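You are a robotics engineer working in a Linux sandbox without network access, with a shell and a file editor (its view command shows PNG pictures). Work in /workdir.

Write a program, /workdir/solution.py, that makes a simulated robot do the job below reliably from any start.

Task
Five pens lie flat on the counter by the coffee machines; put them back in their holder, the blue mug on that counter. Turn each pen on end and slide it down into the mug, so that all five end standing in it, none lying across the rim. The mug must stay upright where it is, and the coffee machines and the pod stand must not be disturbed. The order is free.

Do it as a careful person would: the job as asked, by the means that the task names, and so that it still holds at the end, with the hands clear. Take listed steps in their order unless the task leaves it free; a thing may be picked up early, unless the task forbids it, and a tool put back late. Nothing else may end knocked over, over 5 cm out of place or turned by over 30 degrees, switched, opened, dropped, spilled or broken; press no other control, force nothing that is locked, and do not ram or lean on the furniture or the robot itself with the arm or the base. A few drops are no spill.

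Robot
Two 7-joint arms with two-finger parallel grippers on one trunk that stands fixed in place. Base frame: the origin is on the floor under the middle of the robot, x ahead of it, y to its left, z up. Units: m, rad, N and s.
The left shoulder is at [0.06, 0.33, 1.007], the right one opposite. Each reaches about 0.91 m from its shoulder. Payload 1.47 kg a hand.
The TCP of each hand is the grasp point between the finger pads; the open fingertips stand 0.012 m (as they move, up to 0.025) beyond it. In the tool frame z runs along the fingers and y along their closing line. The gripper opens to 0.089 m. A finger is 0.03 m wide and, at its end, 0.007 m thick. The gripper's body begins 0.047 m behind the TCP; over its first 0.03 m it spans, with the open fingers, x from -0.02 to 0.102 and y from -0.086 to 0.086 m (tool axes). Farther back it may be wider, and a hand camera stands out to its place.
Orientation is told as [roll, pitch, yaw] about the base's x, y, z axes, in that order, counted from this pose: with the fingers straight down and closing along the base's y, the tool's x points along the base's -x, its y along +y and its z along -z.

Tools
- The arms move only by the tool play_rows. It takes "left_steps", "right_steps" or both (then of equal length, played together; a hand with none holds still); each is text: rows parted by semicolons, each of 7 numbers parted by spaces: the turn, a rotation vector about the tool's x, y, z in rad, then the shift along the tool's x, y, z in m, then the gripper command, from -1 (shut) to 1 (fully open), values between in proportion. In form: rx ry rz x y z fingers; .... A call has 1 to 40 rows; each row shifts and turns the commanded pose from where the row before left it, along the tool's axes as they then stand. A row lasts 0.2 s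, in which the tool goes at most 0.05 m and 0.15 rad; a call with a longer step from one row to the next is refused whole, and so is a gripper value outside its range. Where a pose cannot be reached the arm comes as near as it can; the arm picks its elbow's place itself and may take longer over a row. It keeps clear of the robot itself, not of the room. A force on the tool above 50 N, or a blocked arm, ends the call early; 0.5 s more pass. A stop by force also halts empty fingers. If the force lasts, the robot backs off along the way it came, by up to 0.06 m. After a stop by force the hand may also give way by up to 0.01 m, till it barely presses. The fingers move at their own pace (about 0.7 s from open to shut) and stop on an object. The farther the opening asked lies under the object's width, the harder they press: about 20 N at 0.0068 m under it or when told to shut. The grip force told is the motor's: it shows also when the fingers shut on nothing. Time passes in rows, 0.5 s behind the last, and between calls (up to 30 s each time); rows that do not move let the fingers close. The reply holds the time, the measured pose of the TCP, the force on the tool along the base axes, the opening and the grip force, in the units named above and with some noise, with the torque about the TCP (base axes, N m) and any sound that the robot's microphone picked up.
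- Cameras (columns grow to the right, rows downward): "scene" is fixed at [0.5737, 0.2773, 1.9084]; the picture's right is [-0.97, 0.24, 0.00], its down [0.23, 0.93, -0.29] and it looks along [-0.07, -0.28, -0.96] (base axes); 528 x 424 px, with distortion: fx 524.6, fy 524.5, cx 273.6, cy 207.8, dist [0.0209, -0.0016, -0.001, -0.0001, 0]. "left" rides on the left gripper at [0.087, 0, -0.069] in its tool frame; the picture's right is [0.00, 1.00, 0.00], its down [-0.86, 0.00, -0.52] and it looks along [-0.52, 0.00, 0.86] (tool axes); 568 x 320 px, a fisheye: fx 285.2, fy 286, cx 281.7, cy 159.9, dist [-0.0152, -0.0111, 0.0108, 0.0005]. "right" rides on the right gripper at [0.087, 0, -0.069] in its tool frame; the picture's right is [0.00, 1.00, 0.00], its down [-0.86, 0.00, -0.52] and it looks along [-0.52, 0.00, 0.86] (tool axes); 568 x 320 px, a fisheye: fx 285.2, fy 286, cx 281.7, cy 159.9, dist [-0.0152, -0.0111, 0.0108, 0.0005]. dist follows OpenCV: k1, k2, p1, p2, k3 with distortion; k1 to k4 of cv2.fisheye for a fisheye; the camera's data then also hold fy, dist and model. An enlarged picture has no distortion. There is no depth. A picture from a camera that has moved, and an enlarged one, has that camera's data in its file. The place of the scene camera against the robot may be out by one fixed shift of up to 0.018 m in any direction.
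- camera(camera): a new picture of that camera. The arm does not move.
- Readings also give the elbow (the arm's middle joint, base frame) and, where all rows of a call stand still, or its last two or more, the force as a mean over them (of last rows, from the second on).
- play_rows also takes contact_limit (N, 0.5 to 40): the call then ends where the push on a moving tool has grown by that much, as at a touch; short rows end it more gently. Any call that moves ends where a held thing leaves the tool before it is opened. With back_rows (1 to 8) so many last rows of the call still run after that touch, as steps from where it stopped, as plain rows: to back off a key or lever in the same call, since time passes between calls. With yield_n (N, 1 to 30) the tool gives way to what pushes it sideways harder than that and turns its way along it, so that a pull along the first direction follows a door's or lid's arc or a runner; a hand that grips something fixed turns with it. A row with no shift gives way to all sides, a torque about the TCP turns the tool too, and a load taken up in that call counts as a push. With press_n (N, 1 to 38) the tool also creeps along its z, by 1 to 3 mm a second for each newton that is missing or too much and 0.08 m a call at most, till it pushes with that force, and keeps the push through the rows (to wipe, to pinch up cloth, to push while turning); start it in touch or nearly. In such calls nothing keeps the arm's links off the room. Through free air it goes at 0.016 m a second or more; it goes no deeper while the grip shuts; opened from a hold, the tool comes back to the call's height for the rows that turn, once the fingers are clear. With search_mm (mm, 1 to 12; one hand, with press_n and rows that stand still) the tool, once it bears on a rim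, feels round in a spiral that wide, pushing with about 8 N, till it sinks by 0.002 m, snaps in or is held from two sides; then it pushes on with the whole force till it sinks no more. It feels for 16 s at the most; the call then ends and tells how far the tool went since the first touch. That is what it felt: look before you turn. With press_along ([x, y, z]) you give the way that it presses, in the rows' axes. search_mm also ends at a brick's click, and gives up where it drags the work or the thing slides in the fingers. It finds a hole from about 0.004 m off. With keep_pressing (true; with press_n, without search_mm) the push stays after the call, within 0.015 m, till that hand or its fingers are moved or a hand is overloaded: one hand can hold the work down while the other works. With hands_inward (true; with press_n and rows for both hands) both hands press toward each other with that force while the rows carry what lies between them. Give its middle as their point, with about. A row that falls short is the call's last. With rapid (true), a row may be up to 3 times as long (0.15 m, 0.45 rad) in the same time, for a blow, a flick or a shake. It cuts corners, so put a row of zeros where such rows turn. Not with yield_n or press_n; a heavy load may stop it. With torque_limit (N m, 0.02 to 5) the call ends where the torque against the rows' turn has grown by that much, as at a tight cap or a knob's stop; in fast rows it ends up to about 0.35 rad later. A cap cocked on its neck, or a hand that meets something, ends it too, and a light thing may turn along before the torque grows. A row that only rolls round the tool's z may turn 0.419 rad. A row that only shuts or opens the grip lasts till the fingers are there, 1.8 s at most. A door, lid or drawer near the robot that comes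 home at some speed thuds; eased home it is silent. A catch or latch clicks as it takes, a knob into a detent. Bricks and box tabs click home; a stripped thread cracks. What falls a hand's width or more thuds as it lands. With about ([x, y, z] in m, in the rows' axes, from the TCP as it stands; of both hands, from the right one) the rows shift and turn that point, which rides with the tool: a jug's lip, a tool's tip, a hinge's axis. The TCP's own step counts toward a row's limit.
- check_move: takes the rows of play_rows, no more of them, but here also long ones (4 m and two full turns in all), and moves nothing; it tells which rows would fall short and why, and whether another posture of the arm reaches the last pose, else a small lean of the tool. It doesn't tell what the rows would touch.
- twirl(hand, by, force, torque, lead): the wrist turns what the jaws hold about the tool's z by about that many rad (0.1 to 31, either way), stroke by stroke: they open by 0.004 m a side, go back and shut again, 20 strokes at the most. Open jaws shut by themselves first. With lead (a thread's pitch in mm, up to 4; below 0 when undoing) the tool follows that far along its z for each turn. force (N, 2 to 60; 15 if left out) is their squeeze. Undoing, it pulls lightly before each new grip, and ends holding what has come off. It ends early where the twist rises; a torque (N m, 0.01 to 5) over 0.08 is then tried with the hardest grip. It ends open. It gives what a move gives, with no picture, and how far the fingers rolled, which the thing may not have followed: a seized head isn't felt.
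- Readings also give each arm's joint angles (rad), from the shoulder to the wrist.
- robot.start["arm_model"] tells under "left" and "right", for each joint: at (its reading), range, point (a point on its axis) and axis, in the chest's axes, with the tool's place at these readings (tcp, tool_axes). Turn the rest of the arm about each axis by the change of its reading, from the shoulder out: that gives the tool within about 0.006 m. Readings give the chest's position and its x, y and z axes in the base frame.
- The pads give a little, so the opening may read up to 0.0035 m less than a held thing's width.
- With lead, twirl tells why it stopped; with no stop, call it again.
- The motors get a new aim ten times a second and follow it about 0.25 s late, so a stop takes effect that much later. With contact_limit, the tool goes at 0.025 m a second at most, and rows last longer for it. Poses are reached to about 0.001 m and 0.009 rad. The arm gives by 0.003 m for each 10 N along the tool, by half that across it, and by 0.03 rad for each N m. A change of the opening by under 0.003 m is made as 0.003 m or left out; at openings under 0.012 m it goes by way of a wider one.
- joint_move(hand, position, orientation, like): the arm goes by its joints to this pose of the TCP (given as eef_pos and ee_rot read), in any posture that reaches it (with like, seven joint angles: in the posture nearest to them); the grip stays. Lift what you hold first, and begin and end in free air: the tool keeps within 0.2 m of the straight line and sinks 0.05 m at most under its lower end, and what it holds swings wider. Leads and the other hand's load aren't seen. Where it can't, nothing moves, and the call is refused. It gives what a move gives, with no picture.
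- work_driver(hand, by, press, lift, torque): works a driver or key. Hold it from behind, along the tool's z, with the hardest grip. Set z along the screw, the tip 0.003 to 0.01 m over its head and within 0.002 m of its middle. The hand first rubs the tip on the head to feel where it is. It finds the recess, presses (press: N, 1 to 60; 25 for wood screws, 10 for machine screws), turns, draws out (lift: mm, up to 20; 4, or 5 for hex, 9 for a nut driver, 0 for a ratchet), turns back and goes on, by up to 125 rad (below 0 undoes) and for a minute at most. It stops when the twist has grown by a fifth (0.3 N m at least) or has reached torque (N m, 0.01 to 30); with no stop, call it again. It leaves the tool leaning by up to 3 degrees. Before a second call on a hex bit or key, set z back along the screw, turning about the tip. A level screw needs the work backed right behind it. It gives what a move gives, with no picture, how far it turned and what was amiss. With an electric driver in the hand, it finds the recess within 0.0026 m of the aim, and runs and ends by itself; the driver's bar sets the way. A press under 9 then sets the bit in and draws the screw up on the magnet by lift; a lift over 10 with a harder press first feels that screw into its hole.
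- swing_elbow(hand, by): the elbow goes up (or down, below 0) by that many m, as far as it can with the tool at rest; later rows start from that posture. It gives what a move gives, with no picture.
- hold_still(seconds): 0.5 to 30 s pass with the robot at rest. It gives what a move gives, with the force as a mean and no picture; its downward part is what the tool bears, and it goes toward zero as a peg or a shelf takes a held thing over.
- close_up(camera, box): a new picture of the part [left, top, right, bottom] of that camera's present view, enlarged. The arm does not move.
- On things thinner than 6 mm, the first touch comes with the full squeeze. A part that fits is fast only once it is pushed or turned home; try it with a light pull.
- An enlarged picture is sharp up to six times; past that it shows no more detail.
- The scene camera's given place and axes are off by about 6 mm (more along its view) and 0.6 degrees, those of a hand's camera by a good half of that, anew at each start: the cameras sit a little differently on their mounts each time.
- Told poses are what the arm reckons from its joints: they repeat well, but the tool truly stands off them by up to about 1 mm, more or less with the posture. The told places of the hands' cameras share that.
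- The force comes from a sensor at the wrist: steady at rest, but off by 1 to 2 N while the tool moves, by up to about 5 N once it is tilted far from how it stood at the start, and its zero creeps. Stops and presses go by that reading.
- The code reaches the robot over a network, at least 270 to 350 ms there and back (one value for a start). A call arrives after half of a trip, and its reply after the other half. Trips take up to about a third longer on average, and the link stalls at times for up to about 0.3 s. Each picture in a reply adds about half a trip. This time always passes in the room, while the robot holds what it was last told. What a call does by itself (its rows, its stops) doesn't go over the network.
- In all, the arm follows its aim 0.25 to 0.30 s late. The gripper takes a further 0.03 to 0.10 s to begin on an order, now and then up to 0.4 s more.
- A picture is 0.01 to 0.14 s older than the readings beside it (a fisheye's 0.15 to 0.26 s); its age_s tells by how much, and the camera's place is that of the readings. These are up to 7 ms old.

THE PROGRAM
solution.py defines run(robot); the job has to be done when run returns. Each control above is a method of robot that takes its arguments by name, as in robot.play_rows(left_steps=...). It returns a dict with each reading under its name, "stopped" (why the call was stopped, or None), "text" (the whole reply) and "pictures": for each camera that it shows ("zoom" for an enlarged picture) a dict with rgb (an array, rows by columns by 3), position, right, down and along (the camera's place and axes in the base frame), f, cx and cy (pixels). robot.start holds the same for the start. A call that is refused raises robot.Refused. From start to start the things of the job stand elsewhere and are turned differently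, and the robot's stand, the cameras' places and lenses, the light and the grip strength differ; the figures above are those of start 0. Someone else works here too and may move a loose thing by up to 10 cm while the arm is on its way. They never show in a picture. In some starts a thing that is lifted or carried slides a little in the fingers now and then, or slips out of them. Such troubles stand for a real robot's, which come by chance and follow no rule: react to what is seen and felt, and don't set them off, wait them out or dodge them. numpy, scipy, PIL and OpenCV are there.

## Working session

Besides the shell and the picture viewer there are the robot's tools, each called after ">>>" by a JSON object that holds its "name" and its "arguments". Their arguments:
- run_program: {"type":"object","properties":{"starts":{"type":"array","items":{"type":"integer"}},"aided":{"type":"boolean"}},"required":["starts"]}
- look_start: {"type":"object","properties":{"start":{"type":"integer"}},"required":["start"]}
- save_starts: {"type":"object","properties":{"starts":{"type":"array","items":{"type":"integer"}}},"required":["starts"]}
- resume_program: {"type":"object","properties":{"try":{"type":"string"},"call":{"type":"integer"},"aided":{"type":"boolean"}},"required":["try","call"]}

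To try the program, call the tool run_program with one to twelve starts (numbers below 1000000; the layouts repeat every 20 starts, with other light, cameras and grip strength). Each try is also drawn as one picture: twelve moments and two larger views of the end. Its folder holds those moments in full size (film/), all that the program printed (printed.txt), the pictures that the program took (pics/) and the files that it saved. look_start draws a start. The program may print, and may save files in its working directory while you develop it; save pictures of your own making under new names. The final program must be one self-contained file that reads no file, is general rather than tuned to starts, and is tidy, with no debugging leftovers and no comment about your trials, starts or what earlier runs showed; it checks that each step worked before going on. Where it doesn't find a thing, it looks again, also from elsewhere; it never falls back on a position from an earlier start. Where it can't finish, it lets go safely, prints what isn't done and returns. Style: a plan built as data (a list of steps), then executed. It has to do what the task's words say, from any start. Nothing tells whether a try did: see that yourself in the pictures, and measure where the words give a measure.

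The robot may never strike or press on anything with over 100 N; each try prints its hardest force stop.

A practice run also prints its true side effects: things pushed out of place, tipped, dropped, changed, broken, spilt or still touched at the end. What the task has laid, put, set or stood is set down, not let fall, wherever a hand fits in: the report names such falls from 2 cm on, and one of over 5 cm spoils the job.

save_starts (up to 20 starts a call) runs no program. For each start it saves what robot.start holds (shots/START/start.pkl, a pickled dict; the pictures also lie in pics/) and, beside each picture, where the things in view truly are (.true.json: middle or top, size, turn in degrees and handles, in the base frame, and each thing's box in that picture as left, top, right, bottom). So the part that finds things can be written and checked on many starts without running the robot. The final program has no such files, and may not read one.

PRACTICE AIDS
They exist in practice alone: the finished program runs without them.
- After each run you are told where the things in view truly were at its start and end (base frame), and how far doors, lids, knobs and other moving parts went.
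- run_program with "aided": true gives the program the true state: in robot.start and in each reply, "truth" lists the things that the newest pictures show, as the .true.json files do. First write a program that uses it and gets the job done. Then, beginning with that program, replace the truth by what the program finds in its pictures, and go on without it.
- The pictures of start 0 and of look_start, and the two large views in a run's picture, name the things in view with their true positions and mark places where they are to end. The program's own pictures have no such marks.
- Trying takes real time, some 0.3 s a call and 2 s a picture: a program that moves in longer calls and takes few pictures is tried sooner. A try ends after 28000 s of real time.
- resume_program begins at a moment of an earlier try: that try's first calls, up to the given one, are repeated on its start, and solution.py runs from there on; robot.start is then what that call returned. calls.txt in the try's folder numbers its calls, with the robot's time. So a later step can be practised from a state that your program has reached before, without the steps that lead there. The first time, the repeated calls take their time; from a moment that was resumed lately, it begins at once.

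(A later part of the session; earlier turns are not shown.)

>>> {"name": "run_program", "arguments": {"starts": [219,201,202,203,206,210,211,212,214,209,213,216]}}

```text
start 219: the program ran to its end; ended at 392 s after 150 calls; force stops 0; side effects: none; picture: runs/019_start219/film.png
truly, at the start (base frame, m): blue pen middle [0.685, 0.29, 0.915], turned 90.0 degrees; blue mug middle [0.582, 0.091, 0.958], turned 168.0 degrees; black pen middle [0.685, 0.23, 0.915], turned 90.0 degrees; red pen middle [0.685, 0.17, 0.915], turned 90.0 degrees; blue pen middle [0.575, -0.108, 0.915], turned -90.0 degrees; black pen middle [0.575, -0.168, 0.915], turned -90.0 degrees
truly, at the end (base frame, m): blue pen middle [0.624, 0.091, 0.984], turned -100.0 degrees; blue mug middle [0.582, 0.091, 0.958], turned 168.0 degrees; black pen middle [0.622, 0.077, 0.984], turned -91.0 degrees; red pen middle [0.614, 0.069, 0.982], turned -95.0 degrees; blue pen middle [0.614, 0.107, 0.983], turned 107.0 degrees; black pen middle [0.607, 0.092, 0.976], turned 107.0 degrees; dishwasher cancel key middle [0.474, 0.114, 0.826], slid to -0.0 (shut 0.0, open 0.002); dishwasher start key middle [0.474, 0.044, 0.826], slid to -0.0 (shut 0.0, open 0.002); glass carafe middle [0.838, 0.299, 1.008], turned 155.0 degrees; morning roast coffee pod middle [0.848, -0.076, 1.208], turned -148.0 degrees; morning roast coffee pod middle [0.848, -0.076, 1.147], turned -149.0 degrees
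truly, parts that move: dishwasher cancel key slides from 0 (shut) to 2 (open) mm: -0 at the start, -0 to -0 on the way, -0 at the end; dishwasher start key slides from 0 (shut) to 2 (open) mm: -0 at the start, -0 to -0 on the way, -0 at the end; carafe brewer lid turns from 0 (shut) to 75 (open) degrees: -0 at the start, -0 to -0 on the way, -0 at the end; carafe brewer sixteen oz key slides from 0 (shut) to 2 (open) mm: -0 at the start, -0 to -0 on the way, -0 at the end; carafe brewer twelve oz key slides from 0 (shut) to 2 (open) mm: -0 at the start, -0 to -0 on the way, -0 at the end; carafe brewer twenty-two oz key slides from 0 (shut) to 2 (open) mm: -0 at the start, -0 to -0 on the way, -0 at the end; pod brewer six oz key slides from 0 (shut) to 2 (open) mm: -0 at the start, -0 to -0 on the way, -0 at the end; pod brewer lid turns from 0 (shut) to 75 (open) degrees: -0 at the start, -0 to -0 on the way, -0 at the end
All pens stand in the mug.

start 201: the program ran to its end; ended at 370 s after 139 calls; force stops 0; side effects: none; picture: runs/019_start201/film.png
truly, at the start (base frame, m): blue pen middle [0.735, 0.24, 0.915], turned 90.0 degrees; blue mug middle [0.73, -0.019, 0.958], turned -131.0 degrees; black pen middle [0.735, 0.18, 0.915], turned 90.0 degrees; red pen middle [0.735, 0.12, 0.915], turned 90.0 degrees; blue pen middle [0.625, -0.158, 0.915], turned -90.0 degrees; black pen middle [0.625, -0.218, 0.915], turned -90.0 degrees; dishwasher start key middle [0.524, -0.006, 0.826], slid to -0.0 (shut 0.0, open 0.002); dishwasher cancel key middle [0.524, 0.064, 0.826], slid to -0.0 (shut 0.0, open 0.002)
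truly, at the end (base frame, m): blue pen middle [0.764, -0.004, 0.983], turned -93.0 degrees; blue mug middle [0.73, -0.019, 0.958], turned -131.0 degrees; black pen middle [0.751, 0.0, 0.976], turned -103.0 degrees; red pen middle [0.752, 0.014, 0.98], turned -100.0 degrees; blue pen middle [0.75, -0.01, 0.979], turned 94.0 degrees; black pen middle [0.762, -0.017, 0.983], turned -50.0 degrees; dishwasher cancel key middle [0.524, 0.064, 0.826], slid to -0.0 (shut 0.0, open 0.002)
truly, parts that move: dishwasher start key slides from 0 (shut) to 2 (open) mm: -0 at the start, -0 to -0 on the way, -0 at the end; dishwasher cancel key slides from 0 (shut) to 2 (open) mm: -0 at the start, -0 to -0 on the way, -0 at the end; carafe brewer lid turns from 0 (shut) to 75 (open) degrees: -0 at the start, -0 to -0 on the way, -0 at the end; carafe brewer sixteen oz key slides from 0 (shut) to 2 (open) mm: -0 at the start, -0 to -0 on the way, -0 at the end; carafe brewer twelve oz key slides from 0 (shut) to 2 (open) mm: -0 at the start, -0 to -0 on the way, -0 at the end; carafe brewer twenty-two oz key slides from 0 (shut) to 2 (open) mm: -0 at the start, -0 to -0 on the way, -0 at the end; pod brewer six oz key slides from 0 (shut) to 2 (open) mm: -0 at the start, -0 to -0 on the way, -0 at the end; pod brewer lid turns from 0 (shut) to 75 (open) degrees: -0 at the start, -0 to -0 on the way, -0 at the end
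Setback: a pen is not where it seemed to be.
All pens stand in the mug.

start 202: the program ran to its end; ended at 433 s after 180 calls; force stops 0; side effects: none; picture: runs/019_start202/film.png
truly, at the start (base frame, m): blue pen middle [0.685, 0.29, 0.915], turned 90.0 degrees; blue mug middle [0.608, 0.07, 0.958], turned -178.0 degrees; black pen middle [0.685, 0.23, 0.915], turned 90.0 degrees; red pen middle [0.685, 0.17, 0.915], turned 90.0 degrees; blue pen middle [0.575, -0.108, 0.915], turned -90.0 degrees; black pen middle [0.575, -0.168, 0.915], turned -90.0 degrees; dishwasher start key middle [0.474, 0.044, 0.826], slid to -0.0 (shut 0.0, open 0.002); dishwasher cancel key middle [0.474, 0.114, 0.826], slid to -0.0 (shut 0.0, open 0.002)
truly, at the end (base frame, m): blue pen middle [0.649, 0.06, 0.984], turned -92.0 degrees; blue mug middle [0.608, 0.07, 0.958], turned -178.0 degrees; black pen middle [0.651, 0.071, 0.984], turned -95.0 degrees; red pen middle [0.641, 0.051, 0.983], turned -89.0 degrees; blue pen middle [0.634, 0.088, 0.98], turned 99.0 degrees; black pen middle [0.642, 0.08, 0.98], turned -116.0 degrees; dishwasher cancel key middle [0.474, 0.114, 0.826], slid to -0.0 (shut 0.0, open 0.002); dishwasher start key middle [0.474, 0.044, 0.826], slid to -0.0 (shut 0.0, open 0.002); glass carafe middle [0.838, 0.299, 1.008], turned 155.0 degrees; morning roast coffee pod middle [0.848, -0.077, 1.208], turned -148.0 degrees; morning roast coffee pod middle [0.848, -0.077, 1.147], turned -149.0 degrees
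truly, parts that move: dishwasher start key slides from 0 (shut) to 2 (open) mm: -0 at the start, -0 to -0 on the way, -0 at the end; dishwasher cancel key slides from 0 (shut) to 2 (open) mm: -0 at the start, -0 to -0 on the way, -0 at the end; carafe brewer lid turns from 0 (shut) to 75 (open) degrees: -0 at the start, -0 to -0 on the way, -0 at the end; carafe brewer sixteen oz key slides from 0 (shut) to 2 (open) mm: -0 at the start, -0 to -0 on the way, -0 at the end; carafe brewer twelve oz key slides from 0 (shut) to 2 (open) mm: -0 at the start, -0 to -0 on the way, -0 at the end; carafe brewer twenty-two oz key slides from 0 (shut) to 2 (open) mm: -0 at the start, -0 to -0 on the way, -0 at the end; pod brewer six oz key slides from 0 (shut) to 2 (open) mm: -0 at the start, -0 to -0 on the way, -0 at the end; pod brewer lid turns from 0 (shut) to 75 (open) degrees: -0 at the start, -0 to -0 on the way, -0 at the end
Setback: the left arm did not get there (stopped in row 5 (left hand): the held thing left the tool; the commanded pose is now the measured one).
Setback: the left arm did not get there (stopped in row 10 (left hand): the held thing left the tool; the commanded pose is now the measured one).
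Setback: a pen is not where it seemed to be.
All pens stand in the mug.

start 203: the program ran to its end; ended at 333 s after 128 calls; force stops 0; side effects: none; picture: runs/019_start203/film.png
truly, at the start (base frame, m): blue pen middle [0.685, 0.24, 0.915], turned 90.0 degrees; blue mug middle [0.589, 0.013, 0.958], turned 72.0 degrees; black pen middle [0.685, 0.18, 0.915], turned 90.0 degrees; red pen middle [0.685, 0.12, 0.915], turned 90.0 degrees; blue pen middle [0.575, -0.158, 0.915], turned -90.0 degrees; black pen middle [0.575, -0.218, 0.915], turned -90.0 degrees; dishwasher cancel key middle [0.474, 0.064, 0.826], slid to -0.0 (shut 0.0, open 0.002); dishwasher start key middle [0.474, -0.006, 0.826], slid to -0.0 (shut 0.0, open 0.002)
truly, at the end (base frame, m): blue pen middle [0.605, -0.005, 0.983], turned -100.0 degrees; blue mug middle [0.589, 0.013, 0.958], turned 72.0 degrees; black pen middle [0.591, -0.019, 0.98], turned -92.0 degrees; red pen middle [0.587, -0.029, 0.984], turned -132.0 degrees; blue pen middle [0.593, 0.004, 0.977], turned 104.0 degrees; black pen middle [0.603, -0.018, 0.984], turned 102.0 degrees; morning roast coffee pod middle [0.848, -0.127, 1.208], turned -148.0 degrees; morning roast coffee pod middle [0.848, -0.127, 1.147], turned -149.0 degrees; dishwasher cancel key middle [0.474, 0.064, 0.826], slid to -0.0 (shut 0.0, open 0.002); glass carafe middle [0.838, 0.249, 1.008], turned 155.0 degrees; decaf coffee pod middle [0.889, -0.193, 1.208], turned 32.0 degrees
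truly, parts that move: dishwasher cancel key slides from 0 (shut) to 2 (open) mm: -0 at the start, -0 to -0 on the way, -0 at the end; dishwasher start key slides from 0 (shut) to 2 (open) mm: -0 at the start, -0 to -0 on the way, -0 at the end; carafe brewer lid turns from 0 (shut) to 75 (open) degrees: -0 at the start, -0 to -0 on the way, -0 at the end; carafe brewer sixteen oz key slides from 0 (shut) to 2 (open) mm: -0 at the start, -0 to -0 on the way, -0 at the end; carafe brewer twelve oz key slides from 0 (shut) to 2 (open) mm: -0 at the start, -0 to -0 on the way, -0 at the end; carafe brewer twenty-two oz key slides from 0 (shut) to 2 (open) mm: -0 at the start, -0 to -0 on the way, -0 at the end; pod brewer six oz key slides from 0 (shut) to 2 (open) mm: -0 at the start, -0 to -0 on the way, -0 at the end; pod brewer lid turns from 0 (shut) to 75 (open) degrees: -0 at the start, -0 to -0 on the way, -0 at the end
All pens stand in the mug.

start 206: the program ran to its end; ended at 388 s after 145 calls; force stops 0; side effects: none; picture: runs/019_start206/film.png
truly, at the start (base frame, m): blue pen middle [0.735, 0.19, 0.915], turned 90.0 degrees; blue mug middle [0.614, -0.024, 0.958], turned -108.0 degrees; black pen middle [0.735, 0.13, 0.915], turned 90.0 degrees; red pen middle [0.735, 0.07, 0.915], turned 90.0 degrees; blue pen middle [0.625, -0.208, 0.915], turned -90.0 degrees; black pen middle [0.625, -0.268, 0.915], turned -90.0 degrees; freezer door middle [0.68, 0.866, 1.24], turned to 0.0 degrees (shut 0.0, open 112.0)
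truly, at the end (base frame, m): blue pen middle [0.626, -0.017, 0.977], turned -102.0 degrees; blue mug middle [0.614, -0.024, 0.958], turned -108.0 degrees; black pen middle [0.627, -0.007, 0.978], turned -73.0 degrees; red pen middle [0.627, -0.029, 0.982], turned -97.0 degrees; blue pen middle [0.64, -0.01, 0.981], turned 94.0 degrees; black pen middle [0.639, 0.0, 0.982], turned 104.0 degrees; dishwasher start key middle [0.524, -0.056, 0.826], slid to -0.0 (shut 0.0, open 0.002)
truly, parts that move: freezer door turns from 0 (shut) to 112 (open) degrees: 0 at the start, 0 to 0 on the way, 0 at the end; dishwasher start key slides from 0 (shut) to 2 (open) mm: -0 at the start, -0 to -0 on the way, -0 at the end; dishwasher cancel key slides from 0 (shut) to 2 (open) mm: -0 at the start, -0 to -0 on the way, -0 at the end; pod carousel rack turns from 0 (shut) to 360 (open) degrees: -0 at the start, -0 to -0 on the way, -0 at the end; pod brewer ten oz key slides from 0 (shut) to 2 (open) mm: -0 at the start, -0 to -0 on the way, -0 at the end; pod brewer lid turns from 0 (shut) to 75 (open) degrees: -0 at the start, -0 to -0 on the way, -0 at the end; pod brewer eight oz key slides from 0 (shut) to 2 (open) mm: -0 at the start, -0 to -0 on the way, -0 at the end; pod brewer six oz key slides from 0 (shut) to 2 (open) mm: -0 at the start, -0 to -0 on the way, -0 at the end
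Setback: the left arm did not get there (stopped in row 5 (left hand): the held thing left the tool; the commanded pose is now the measured one).
All pens stand in the mug.

start 210: the program ran to its end; ended at 332 s after 128 calls; force stops 0; side effects: none; picture: runs/019_start210/film.png
truly, at the start (base frame, m): blue pen middle [0.685, 0.24, 0.915], turned 90.0 degrees; blue mug middle [0.6, -0.002, 0.958], turned -21.0 degrees; black pen middle [0.685, 0.18, 0.915], turned 90.0 degrees; red pen middle [0.685, 0.12, 0.915], turned 90.0 degrees; blue pen middle [0.575, -0.158, 0.915], turned -90.0 degrees; black pen middle [0.575, -0.218, 0.915], turned -90.0 degrees
truly, at the end (base frame, m): blue pen middle [0.604, 0.009, 0.982], turned -104.0 degrees; blue mug middle [0.6, -0.002, 0.958], turned -21.0 degrees; black pen middle [0.592, 0.001, 0.976], turned -132.0 degrees; red pen middle [0.582, -0.016, 0.979], turned -10.0 degrees; blue pen middle [0.594, 0.017, 0.978], turned 132.0 degrees; black pen middle [0.594, -0.011, 0.98], turned 118.0 degrees; morning roast coffee pod middle [0.848, -0.127, 1.208], turned -148.0 degrees; morning roast coffee pod middle [0.848, -0.127, 1.147], turned -149.0 degrees; dishwasher cancel key middle [0.474, 0.064, 0.826], slid to -0.0 (shut 0.0, open 0.002); glass carafe middle [0.838, 0.249, 1.008], turned 155.0 degrees; decaf coffee pod middle [0.889, -0.193, 1.208], turned 32.0 degrees
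truly, parts that move: dishwasher cancel key slides from 0 (shut) to 2 (open) mm: -0 at the start, -0 to -0 on the way, -0 at the end; carafe brewer lid turns from 0 (shut) to 75 (open) degrees: -0 at the start, -0 to -0 on the way, -0 at the end; carafe brewer sixteen oz key slides from 0 (shut) to 2 (open) mm: -0 at the start, -0 to -0 on the way, -0 at the end; carafe brewer twelve oz key slides from 0 (shut) to 2 (open) mm: -0 at the start, -0 to -0 on the way, -0 at the end; carafe brewer twenty-two oz key slides from 0 (shut) to 2 (open) mm: -0 at the start, -0 to -0 on the way, -0 at the end; pod brewer six oz key slides from 0 (shut) to 2 (open) mm: -0 at the start, -0 to -0 on the way, -0 at the end; pod brewer lid turns from 0 (shut) to 75 (open) degrees: -0 at the start, -0 to -0 on the way, -0 at the end; pod brewer eight oz key slides from 0 (shut) to 2 (open) mm: -0 at the start, -0 to -0 on the way, -0 at the end
All pens stand in the mug.

start 211: the program ran to its end; ended at 327 s after 128 calls; force stops 0; side effects: none; picture: runs/019_start211/film.png
truly, at the start (base frame, m): blue pen middle [0.685, 0.24, 0.915], turned 90.0 degrees; blue mug middle [0.634, 0.0, 0.958], turned -90.0 degrees; black pen middle [0.685, 0.18, 0.915], turned 90.0 degrees; red pen middle [0.685, 0.12, 0.915], turned 90.0 degrees; blue pen middle [0.575, -0.158, 0.915], turned -90.0 degrees; black pen middle [0.575, -0.218, 0.915], turned -90.0 degrees; dishwasher start key middle [0.474, -0.006, 0.826], slid to -0.0 (shut 0.0, open 0.002)
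truly, at the end (base frame, m): blue pen middle [0.654, 0.01, 0.981], turned -109.0 degrees; blue mug middle [0.634, 0.0, 0.958], turned -90.0 degrees; black pen middle [0.645, -0.004, 0.984], turned -99.0 degrees; red pen middle [0.642, 0.012, 0.979], turned -126.0 degrees; blue pen middle [0.646, 0.034, 0.98], turned 97.0 degrees; black pen middle [0.643, 0.022, 0.976], turned 104.0 degrees; morning roast coffee pod middle [0.848, -0.127, 1.208], turned -148.0 degrees; morning roast coffee pod middle [0.848, -0.127, 1.147], turned -149.0 degrees; dishwasher cancel key middle [0.474, 0.064, 0.826], slid to -0.0 (shut 0.0, open 0.002); glass carafe middle [0.838, 0.249, 1.008], turned 155.0 degrees; decaf coffee pod middle [0.889, -0.193, 1.208], turned 32.0 degrees
truly, parts that move: dishwasher start key slides from 0 (shut) to 2 (open) mm: -0 at the start, -0 to -0 on the way, -0 at the end; dishwasher cancel key slides from 0 (shut) to 2 (open) mm: -0 at the start, -0 to -0 on the way, -0 at the end; carafe brewer lid turns from 0 (shut) to 75 (open) degrees: -0 at the start, -0 to -0 on the way, -0 at the end; carafe brewer sixteen oz key slides from 0 (shut) to 2 (open) mm: -0 at the start, -0 to -0 on the way, -0 at the end; carafe brewer twelve oz key slides from 0 (shut) to 2 (open) mm: -0 at the start, -0 to -0 on the way, -0 at the end; carafe brewer twenty-two oz key slides from 0 (shut) to 2 (open) mm: -0 at the start, -0 to -0 on the way, -0 at the end; pod brewer six oz key slides from 0 (shut) to 2 (open) mm: -0 at the start, -0 to -0 on the way, -0 at the end; pod brewer lid turns from 0 (shut) to 75 (open) degrees: -0 at the start, -0 to -0 on the way, -0 at the end
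All pens stand in the mug.

start 212: the program ran to its end; ended at 413 s after 160 calls; force stops 0; side effects: none; picture: runs/019_start212/film.png
truly, at the start (base frame, m): blue pen middle [0.685, 0.19, 0.915], turned 90.0 degrees; blue mug middle [0.697, -0.062, 0.958], turned 89.0 degrees; black pen middle [0.685, 0.13, 0.915], turned 90.0 degrees; red pen middle [0.685, 0.07, 0.915], turned 90.0 degrees; blue pen middle [0.575, -0.208, 0.915], turned -90.0 degrees; black pen middle [0.575, -0.268, 0.915], turned -90.0 degrees; dishwasher start key middle [0.474, -0.056, 0.826], slid to -0.0 (shut 0.0, open 0.002); dishwasher cancel key middle [0.474, 0.014, 0.826], slid to -0.0 (shut 0.0, open 0.002)
truly, at the end (base frame, m): blue pen middle [0.719, -0.083, 0.983], turned -100.0 degrees; blue mug middle [0.697, -0.062, 0.958], turned 89.0 degrees; black pen middle [0.705, -0.085, 0.976], turned -81.0 degrees; red pen middle [0.705, -0.075, 0.98], turned -105.0 degrees; blue pen middle [0.71, -0.1, 0.983], turned 90.0 degrees; black pen middle [0.718, -0.072, 0.983], turned 92.0 degrees; morning roast coffee pod middle [0.848, -0.177, 1.208], turned -148.0 degrees; morning roast coffee pod middle [0.848, -0.177, 1.147], turned -149.0 degrees; dishwasher start key middle [0.474, -0.056, 0.826], slid to -0.0 (shut 0.0, open 0.002); decaf coffee pod middle [0.889, -0.243, 1.208], turned 32.0 degrees; vanilla coffee pod middle [0.848, -0.177, 1.024], turned -148.0 degrees
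truly, parts that move: dishwasher start key slides from 0 (shut) to 2 (open) mm: -0 at the start, -0 to -0 on the way, -0 at the end; dishwasher cancel key slides from 0 (shut) to 2 (open) mm: -0 at the start, -0 to -0 on the way, -0 at the end; pod carousel rack turns from 0 (shut) to 360 (open) degrees: -0 at the start, -0 to -0 on the way, -0 at the end; pod brewer ten oz key slides from 0 (shut) to 2 (open) mm: -0 at the start, -0 to -0 on the way, -0 at the end; pod brewer lid turns from 0 (shut) to 75 (open) degrees: -0 at the start, -0 to -0 on the way, -0 at the end; pod brewer eight oz key slides from 0 (shut) to 2 (open) mm: -0 at the start, -0 to -0 on the way, -0 at the end; carafe brewer lid turns from 0 (shut) to 75 (open) degrees: -0 at the start, -0 to -0 on the way, -0 at the end; carafe brewer sixteen oz key slides from 0 (shut) to 2 (open) mm: -0 at the start, -0 to -0 on the way, -0 at the end
Setback: the right arm did not get there (stopped in row 5 (right hand): the held thing left the tool; the commanded pose is now the measured one).
Setback: the right arm did not get there (stopped in row 5 (right hand): the held thing left the tool; the commanded pose is now the measured one).
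All pens stand in the mug.

start 214: the program ran to its end; ended at 358 s after 140 calls; force stops 0; side effects: none; picture: runs/019_start214/film.png
truly, at the start (base frame, m): blue pen middle [0.685, 0.19, 0.915], turned 90.0 degrees; blue mug middle [0.682, -0.065, 0.958], turned -177.0 degrees; black pen middle [0.685, 0.13, 0.915], turned 90.0 degrees; red pen middle [0.685, 0.07, 0.915], turned 90.0 degrees; blue pen middle [0.575, -0.208, 0.915], turned -90.0 degrees; black pen middle [0.575, -0.268, 0.915], turned -90.0 degrees
truly, at the end (base frame, m): blue pen middle [0.71, -0.071, 0.976], turned -80.0 degrees; blue mug middle [0.682, -0.065, 0.958], turned -177.0 degrees; black pen middle [0.709, -0.06, 0.979], turned -111.0 degrees; red pen middle [0.714, -0.082, 0.982], turned -98.0 degrees; blue pen middle [0.721, -0.065, 0.981], turned 91.0 degrees; black pen middle [0.722, -0.054, 0.984], turned 111.0 degrees; morning roast coffee pod middle [0.848, -0.176, 1.208], turned -148.0 degrees; morning roast coffee pod middle [0.848, -0.176, 1.147], turned -149.0 degrees; dishwasher start key middle [0.474, -0.056, 0.826], slid to -0.0 (shut 0.0, open 0.002); decaf coffee pod middle [0.889, -0.242, 1.208], turned 32.0 degrees; vanilla coffee pod middle [0.848, -0.176, 1.024], turned -148.0 degrees
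truly, parts that move: dishwasher start key slides from 0 (shut) to 2 (open) mm: -0 at the start, -0 to -0 on the way, -0 at the end; dishwasher cancel key slides from 0 (shut) to 2 (open) mm: -0 at the start, -0 to -0 on the way, -0 at the end; pod carousel rack turns from 0 (shut) to 360 (open) degrees: -0 at the start, -0 to -0 on the way, -0 at the end; pod brewer ten oz key slides from 0 (shut) to 2 (open) mm: -0 at the start, -0 to -0 on the way, -0 at the end; pod brewer lid turns from 0 (shut) to 75 (open) degrees: -0 at the start, -0 to -0 on the way, -0 at the end; pod brewer eight oz key slides from 0 (shut) to 2 (open) mm: -0 at the start, -0 to -0 on the way, -0 at the end; pod brewer six oz key slides from 0 (shut) to 2 (open) mm: -0 at the start, -0 to -0 on the way, -0 at the end; carafe brewer lid turns from 0 (shut) to 75 (open) degrees: -0 at the start, -0 to -0 on the way, -0 at the end
Setback: a pen is not where it seemed to be.
All pens stand in the mug.

start 209: the program ran to its end; ended at 374 s after 146 calls; force stops 0; side effects: none; picture: runs/019_start209/film.png
truly, at the start (base frame, m): blue pen middle [0.685, 0.19, 0.915], turned 90.0 degrees; blue mug middle [0.577, -0.031, 0.958], turned -36.0 degrees; black pen middle [0.685, 0.13, 0.915], turned 90.0 degrees; red pen middle [0.685, 0.07, 0.915], turned 90.0 degrees; blue pen middle [0.575, -0.208, 0.915], turned -90.0 degrees; black pen middle [0.575, -0.268, 0.915], turned -90.0 degrees
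truly, at the end (base frame, m): blue pen middle [0.57, -0.027, 0.976], turned -108.0 degrees; blue mug middle [0.577, -0.031, 0.958], turned -36.0 degrees; black pen middle [0.571, -0.017, 0.978], turned -116.0 degrees; red pen middle [0.574, -0.039, 0.982], turned -103.0 degrees; blue pen middle [0.583, -0.016, 0.982], turned 99.0 degrees; black pen middle [0.58, -0.003, 0.984], turned 97.0 degrees; morning roast coffee pod middle [0.848, -0.177, 1.208], turned -148.0 degrees; morning roast coffee pod middle [0.848, -0.177, 1.147], turned -149.0 degrees; dishwasher start key middle [0.474, -0.056, 0.826], slid to -0.0 (shut 0.0, open 0.002); decaf coffee pod middle [0.889, -0.243, 1.208], turned 32.0 degrees; vanilla coffee pod middle [0.848, -0.177, 1.024], turned -148.0 degrees
truly, parts that move: dishwasher start key slides from 0 (shut) to 2 (open) mm: -0 at the start, -0 to -0 on the way, -0 at the end; dishwasher cancel key slides from 0 (shut) to 2 (open) mm: -0 at the start, -0 to -0 on the way, -0 at the end; pod carousel rack turns from 0 (shut) to 360 (open) degrees: -0 at the start, -0 to -0 on the way, -0 at the end; pod brewer ten oz key slides from 0 (shut) to 2 (open) mm: -0 at the start, -0 to -0 on the way, -0 at the end; pod brewer lid turns from 0 (shut) to 75 (open) degrees: -0 at the start, -0 to -0 on the way, -0 at the end; pod brewer eight oz key slides from 0 (shut) to 2 (open) mm: -0 at the start, -0 to -0 on the way, -0 at the end; pod brewer six oz key slides from 0 (shut) to 2 (open) mm: -0 at the start, -0 to -0 on the way, -0 at the end; carafe brewer lid turns from 0 (shut) to 75 (open) degrees: -0 at the start, -0 to -0 on the way, -0 at the end
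All pens stand in the mug.

start 213: the program ran to its end; ended at 378 s after 146 calls; force stops 0; side effects: none; picture: runs/019_start213/film.png
truly, at the start (base frame, m): blue pen middle [0.685, 0.24, 0.915], turned 90.0 degrees; blue mug middle [0.631, 0.019, 0.958], turned -58.0 degrees; black pen middle [0.685, 0.18, 0.915], turned 90.0 degrees; red pen middle [0.685, 0.12, 0.915], turned 90.0 degrees; blue pen middle [0.575, -0.158, 0.915], turned -90.0 degrees; black pen middle [0.575, -0.218, 0.915], turned -90.0 degrees; dishwasher start key middle [0.474, -0.006, 0.826], slid to -0.0 (shut 0.0, open 0.002); dishwasher cancel key middle [0.474, 0.064, 0.826], slid to -0.0 (shut 0.0, open 0.002)
truly, at the end (base frame, m): blue pen middle [0.639, 0.041, 0.979], turned -118.0 degrees; blue mug middle [0.631, 0.019, 0.958], turned -58.0 degrees; black pen middle [0.634, 0.029, 0.983], turned -96.0 degrees; red pen middle [0.632, 0.012, 0.984], turned -94.0 degrees; blue pen middle [0.628, 0.045, 0.977], turned 126.0 degrees; black pen middle [0.641, 0.022, 0.984], turned 98.0 degrees; morning roast coffee pod middle [0.848, -0.127, 1.208], turned -148.0 degrees; morning roast coffee pod middle [0.848, -0.127, 1.147], turned -149.0 degrees; dishwasher cancel key middle [0.474, 0.064, 0.826], slid to -0.0 (shut 0.0, open 0.002); glass carafe middle [0.838, 0.249, 1.008], turned 155.0 degrees; decaf coffee pod middle [0.889, -0.193, 1.208], turned 32.0 degrees
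truly, parts that move: dishwasher start key slides from 0 (shut) to 2 (open) mm: -0 at the start, -0 to -0 on the way, -0 at the end; dishwasher cancel key slides from 0 (shut) to 2 (open) mm: -0 at the start, -0 to -0 on the way, -0 at the end; carafe brewer lid turns from 0 (shut) to 75 (open) degrees: -0 at the start, -0 to -0 on the way, -0 at the end; carafe brewer sixteen oz key slides from 0 (shut) to 2 (open) mm: -0 at the start, -0 to -0 on the way, -0 at the end; carafe brewer twelve oz key slides from 0 (shut) to 2 (open) mm: -0 at the start, -0 to -0 on the way, -0 at the end; carafe brewer twenty-two oz key slides from 0 (shut) to 2 (open) mm: -0 at the start, -0 to -0 on the way, -0 at the end; pod brewer six oz key slides from 0 (shut) to 2 (open) mm: -0 at the start, -0 to -0 on the way, -0 at the end; pod brewer lid turns from 0 (shut) to 75 (open) degrees: -0 at the start, -0 to -0 on the way, -0 at the end
All pens stand in the mug.

start 216: the program ran to its end; ended at 365 s after 142 calls; force stops 0; side effects: none; picture: runs/019_start216/film.png
truly, at the start (base frame, m): blue pen middle [0.685, 0.29, 0.915], turned 90.0 degrees; blue mug middle [0.597, 0.077, 0.958], turned 109.0 degrees; black pen middle [0.685, 0.23, 0.915], turned 90.0 degrees; red pen middle [0.685, 0.17, 0.915], turned 90.0 degrees; blue pen middle [0.575, -0.108, 0.915], turned -90.0 degrees; black pen middle [0.575, -0.168, 0.915], turned -90.0 degrees
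truly, at the end (base frame, m): blue pen middle [0.627, 0.061, 0.984], turned -93.0 degrees; blue mug middle [0.597, 0.077, 0.958], turned 109.0 degrees; black pen middle [0.626, 0.05, 0.984], turned -94.0 degrees; red pen middle [0.614, 0.043, 0.98], turned -95.0 degrees; blue pen middle [0.609, 0.076, 0.978], turned 117.0 degrees; black pen middle [0.611, 0.065, 0.976], turned 100.0 degrees; dishwasher cancel key middle [0.474, 0.114, 0.826], slid to -0.0 (shut 0.0, open 0.002); dishwasher start key middle [0.474, 0.044, 0.826], slid to -0.0 (shut 0.0, open 0.002); glass carafe middle [0.838, 0.299, 1.008], turned 155.0 degrees; morning roast coffee pod middle [0.848, -0.077, 1.208], turned -148.0 degrees; morning roast coffee pod middle [0.848, -0.077, 1.147], turned -149.0 degrees
truly, parts that move: dishwasher cancel key slides from 0 (shut) to 2 (open) mm: -0 at the start, -0 to -0 on the way, -0 at the end; dishwasher start key slides from 0 (shut) to 2 (open) mm: -0 at the start, -0 to -0 on the way, -0 at the end; carafe brewer lid turns from 0 (shut) to 75 (open) degrees: -0 at the start, -0 to -0 on the way, -0 at the end; carafe brewer sixteen oz key slides from 0 (shut) to 2 (open) mm: -0 at the start, -0 to -0 on the way, -0 at the end; carafe brewer twelve oz key slides from 0 (shut) to 2 (open) mm: -0 at the start, -0 to -0 on the way, -0 at the end; carafe brewer twenty-two oz key slides from 0 (shut) to 2 (open) mm: -0 at the start, -0 to -0 on the way, -0 at the end; pod brewer six oz key slides from 0 (shut) to 2 (open) mm: -0 at the start, -0 to -0 on the way, -0 at the end; pod brewer lid turns from 0 (shut) to 75 (open) degrees: -0 at the start, -0 to -0 on the way, -0 at the end
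All pens stand in the mug.
```

```bash
cd /workdir; cmp solution.py dev/sol_019.py && echo same; python -m py_compile solution.py && echo compiles; for d in runs/019_*; do echo "== $d"; cat $d/printed.txt; done
```

```text
same
compiles
== runs/019_start201
Setback: a pen is not where it seemed to be.
All pens stand in the mug.
== runs/019_start202
Setback: the left arm did not get there (stopped in row 5 (left hand): the held thing left the tool; the commanded pose is now the measured one).
Setback: the left arm did not get there (stopped in row 10 (left hand): the held thing left the tool; the commanded pose is now the measured one).
Setback: a pen is not where it seemed to be.
All pens stand in the mug.
== runs/019_start203
All pens stand in the mug.
== runs/019_start206
Setback: the left arm did not get there (stopped in row 5 (left hand): the held thing left the tool; the commanded pose is now the measured one).
All pens stand in the mug.
== runs/019_start209
All pens stand in the mug.
== runs/019_start210
All pens stand in the mug.
== runs/019_start211
All pens stand in the mug.
== runs/019_start212
Setback: the right arm did not get there (stopped in row 5 (right hand): the held thing left the tool; the commanded pose is now the measured one).
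Setback: the right arm did not get there (stopped in row 5 (right hand): the held thing left the tool; the commanded pose is now the measured one).
All pens stand in the mug.
== runs/019_start213
All pens stand in the mug.
== runs/019_start214
Setback: a pen is not where it seemed to be.
All pens stand in the mug.
== runs/019_start216
All pens stand in the mug.
== runs/019_start219
All pens stand in the mug.
```

View /workdir/runs/019_start202/film.png

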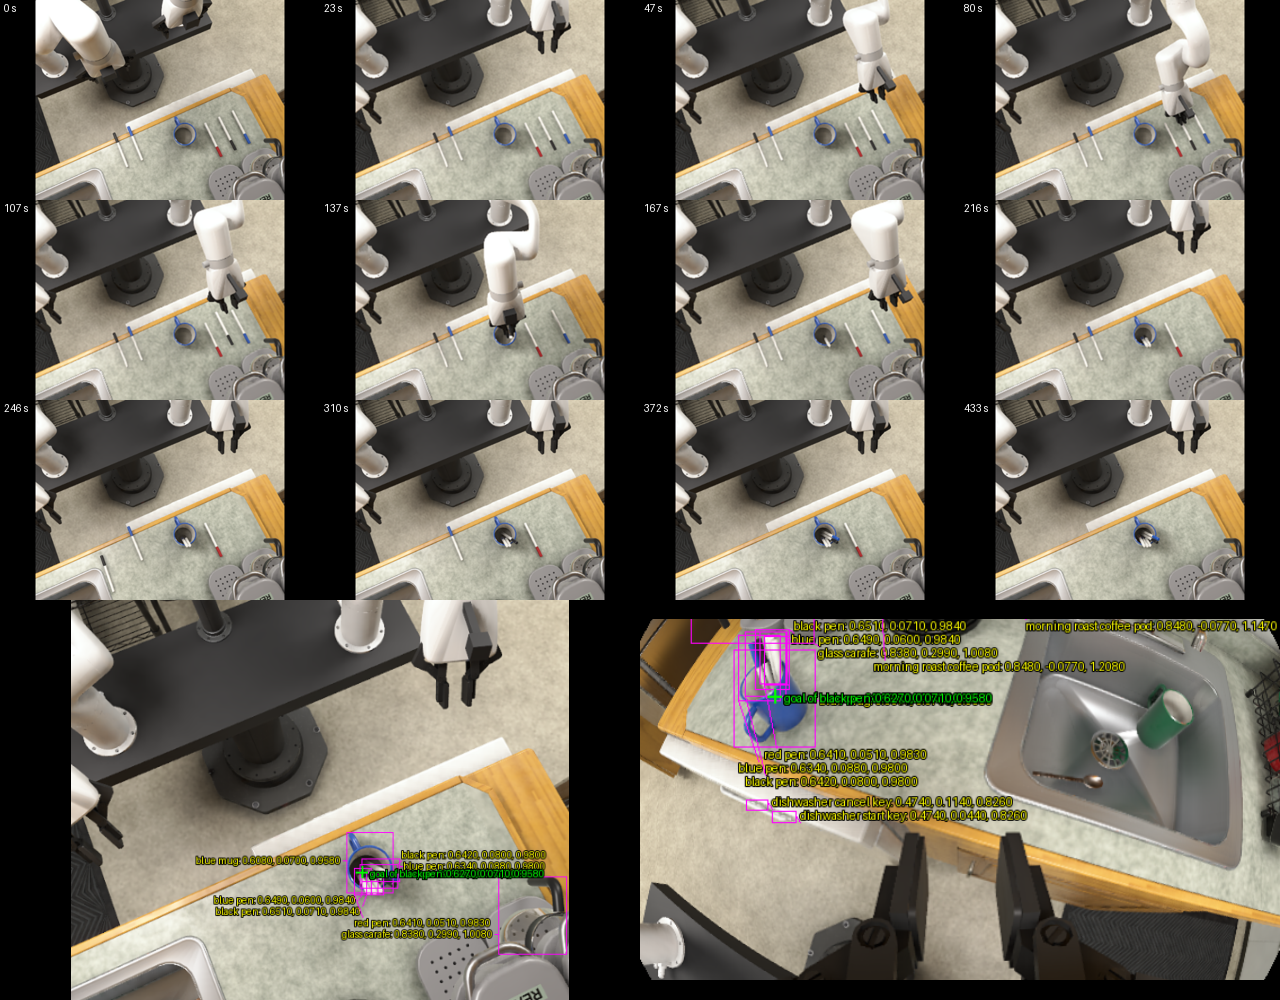

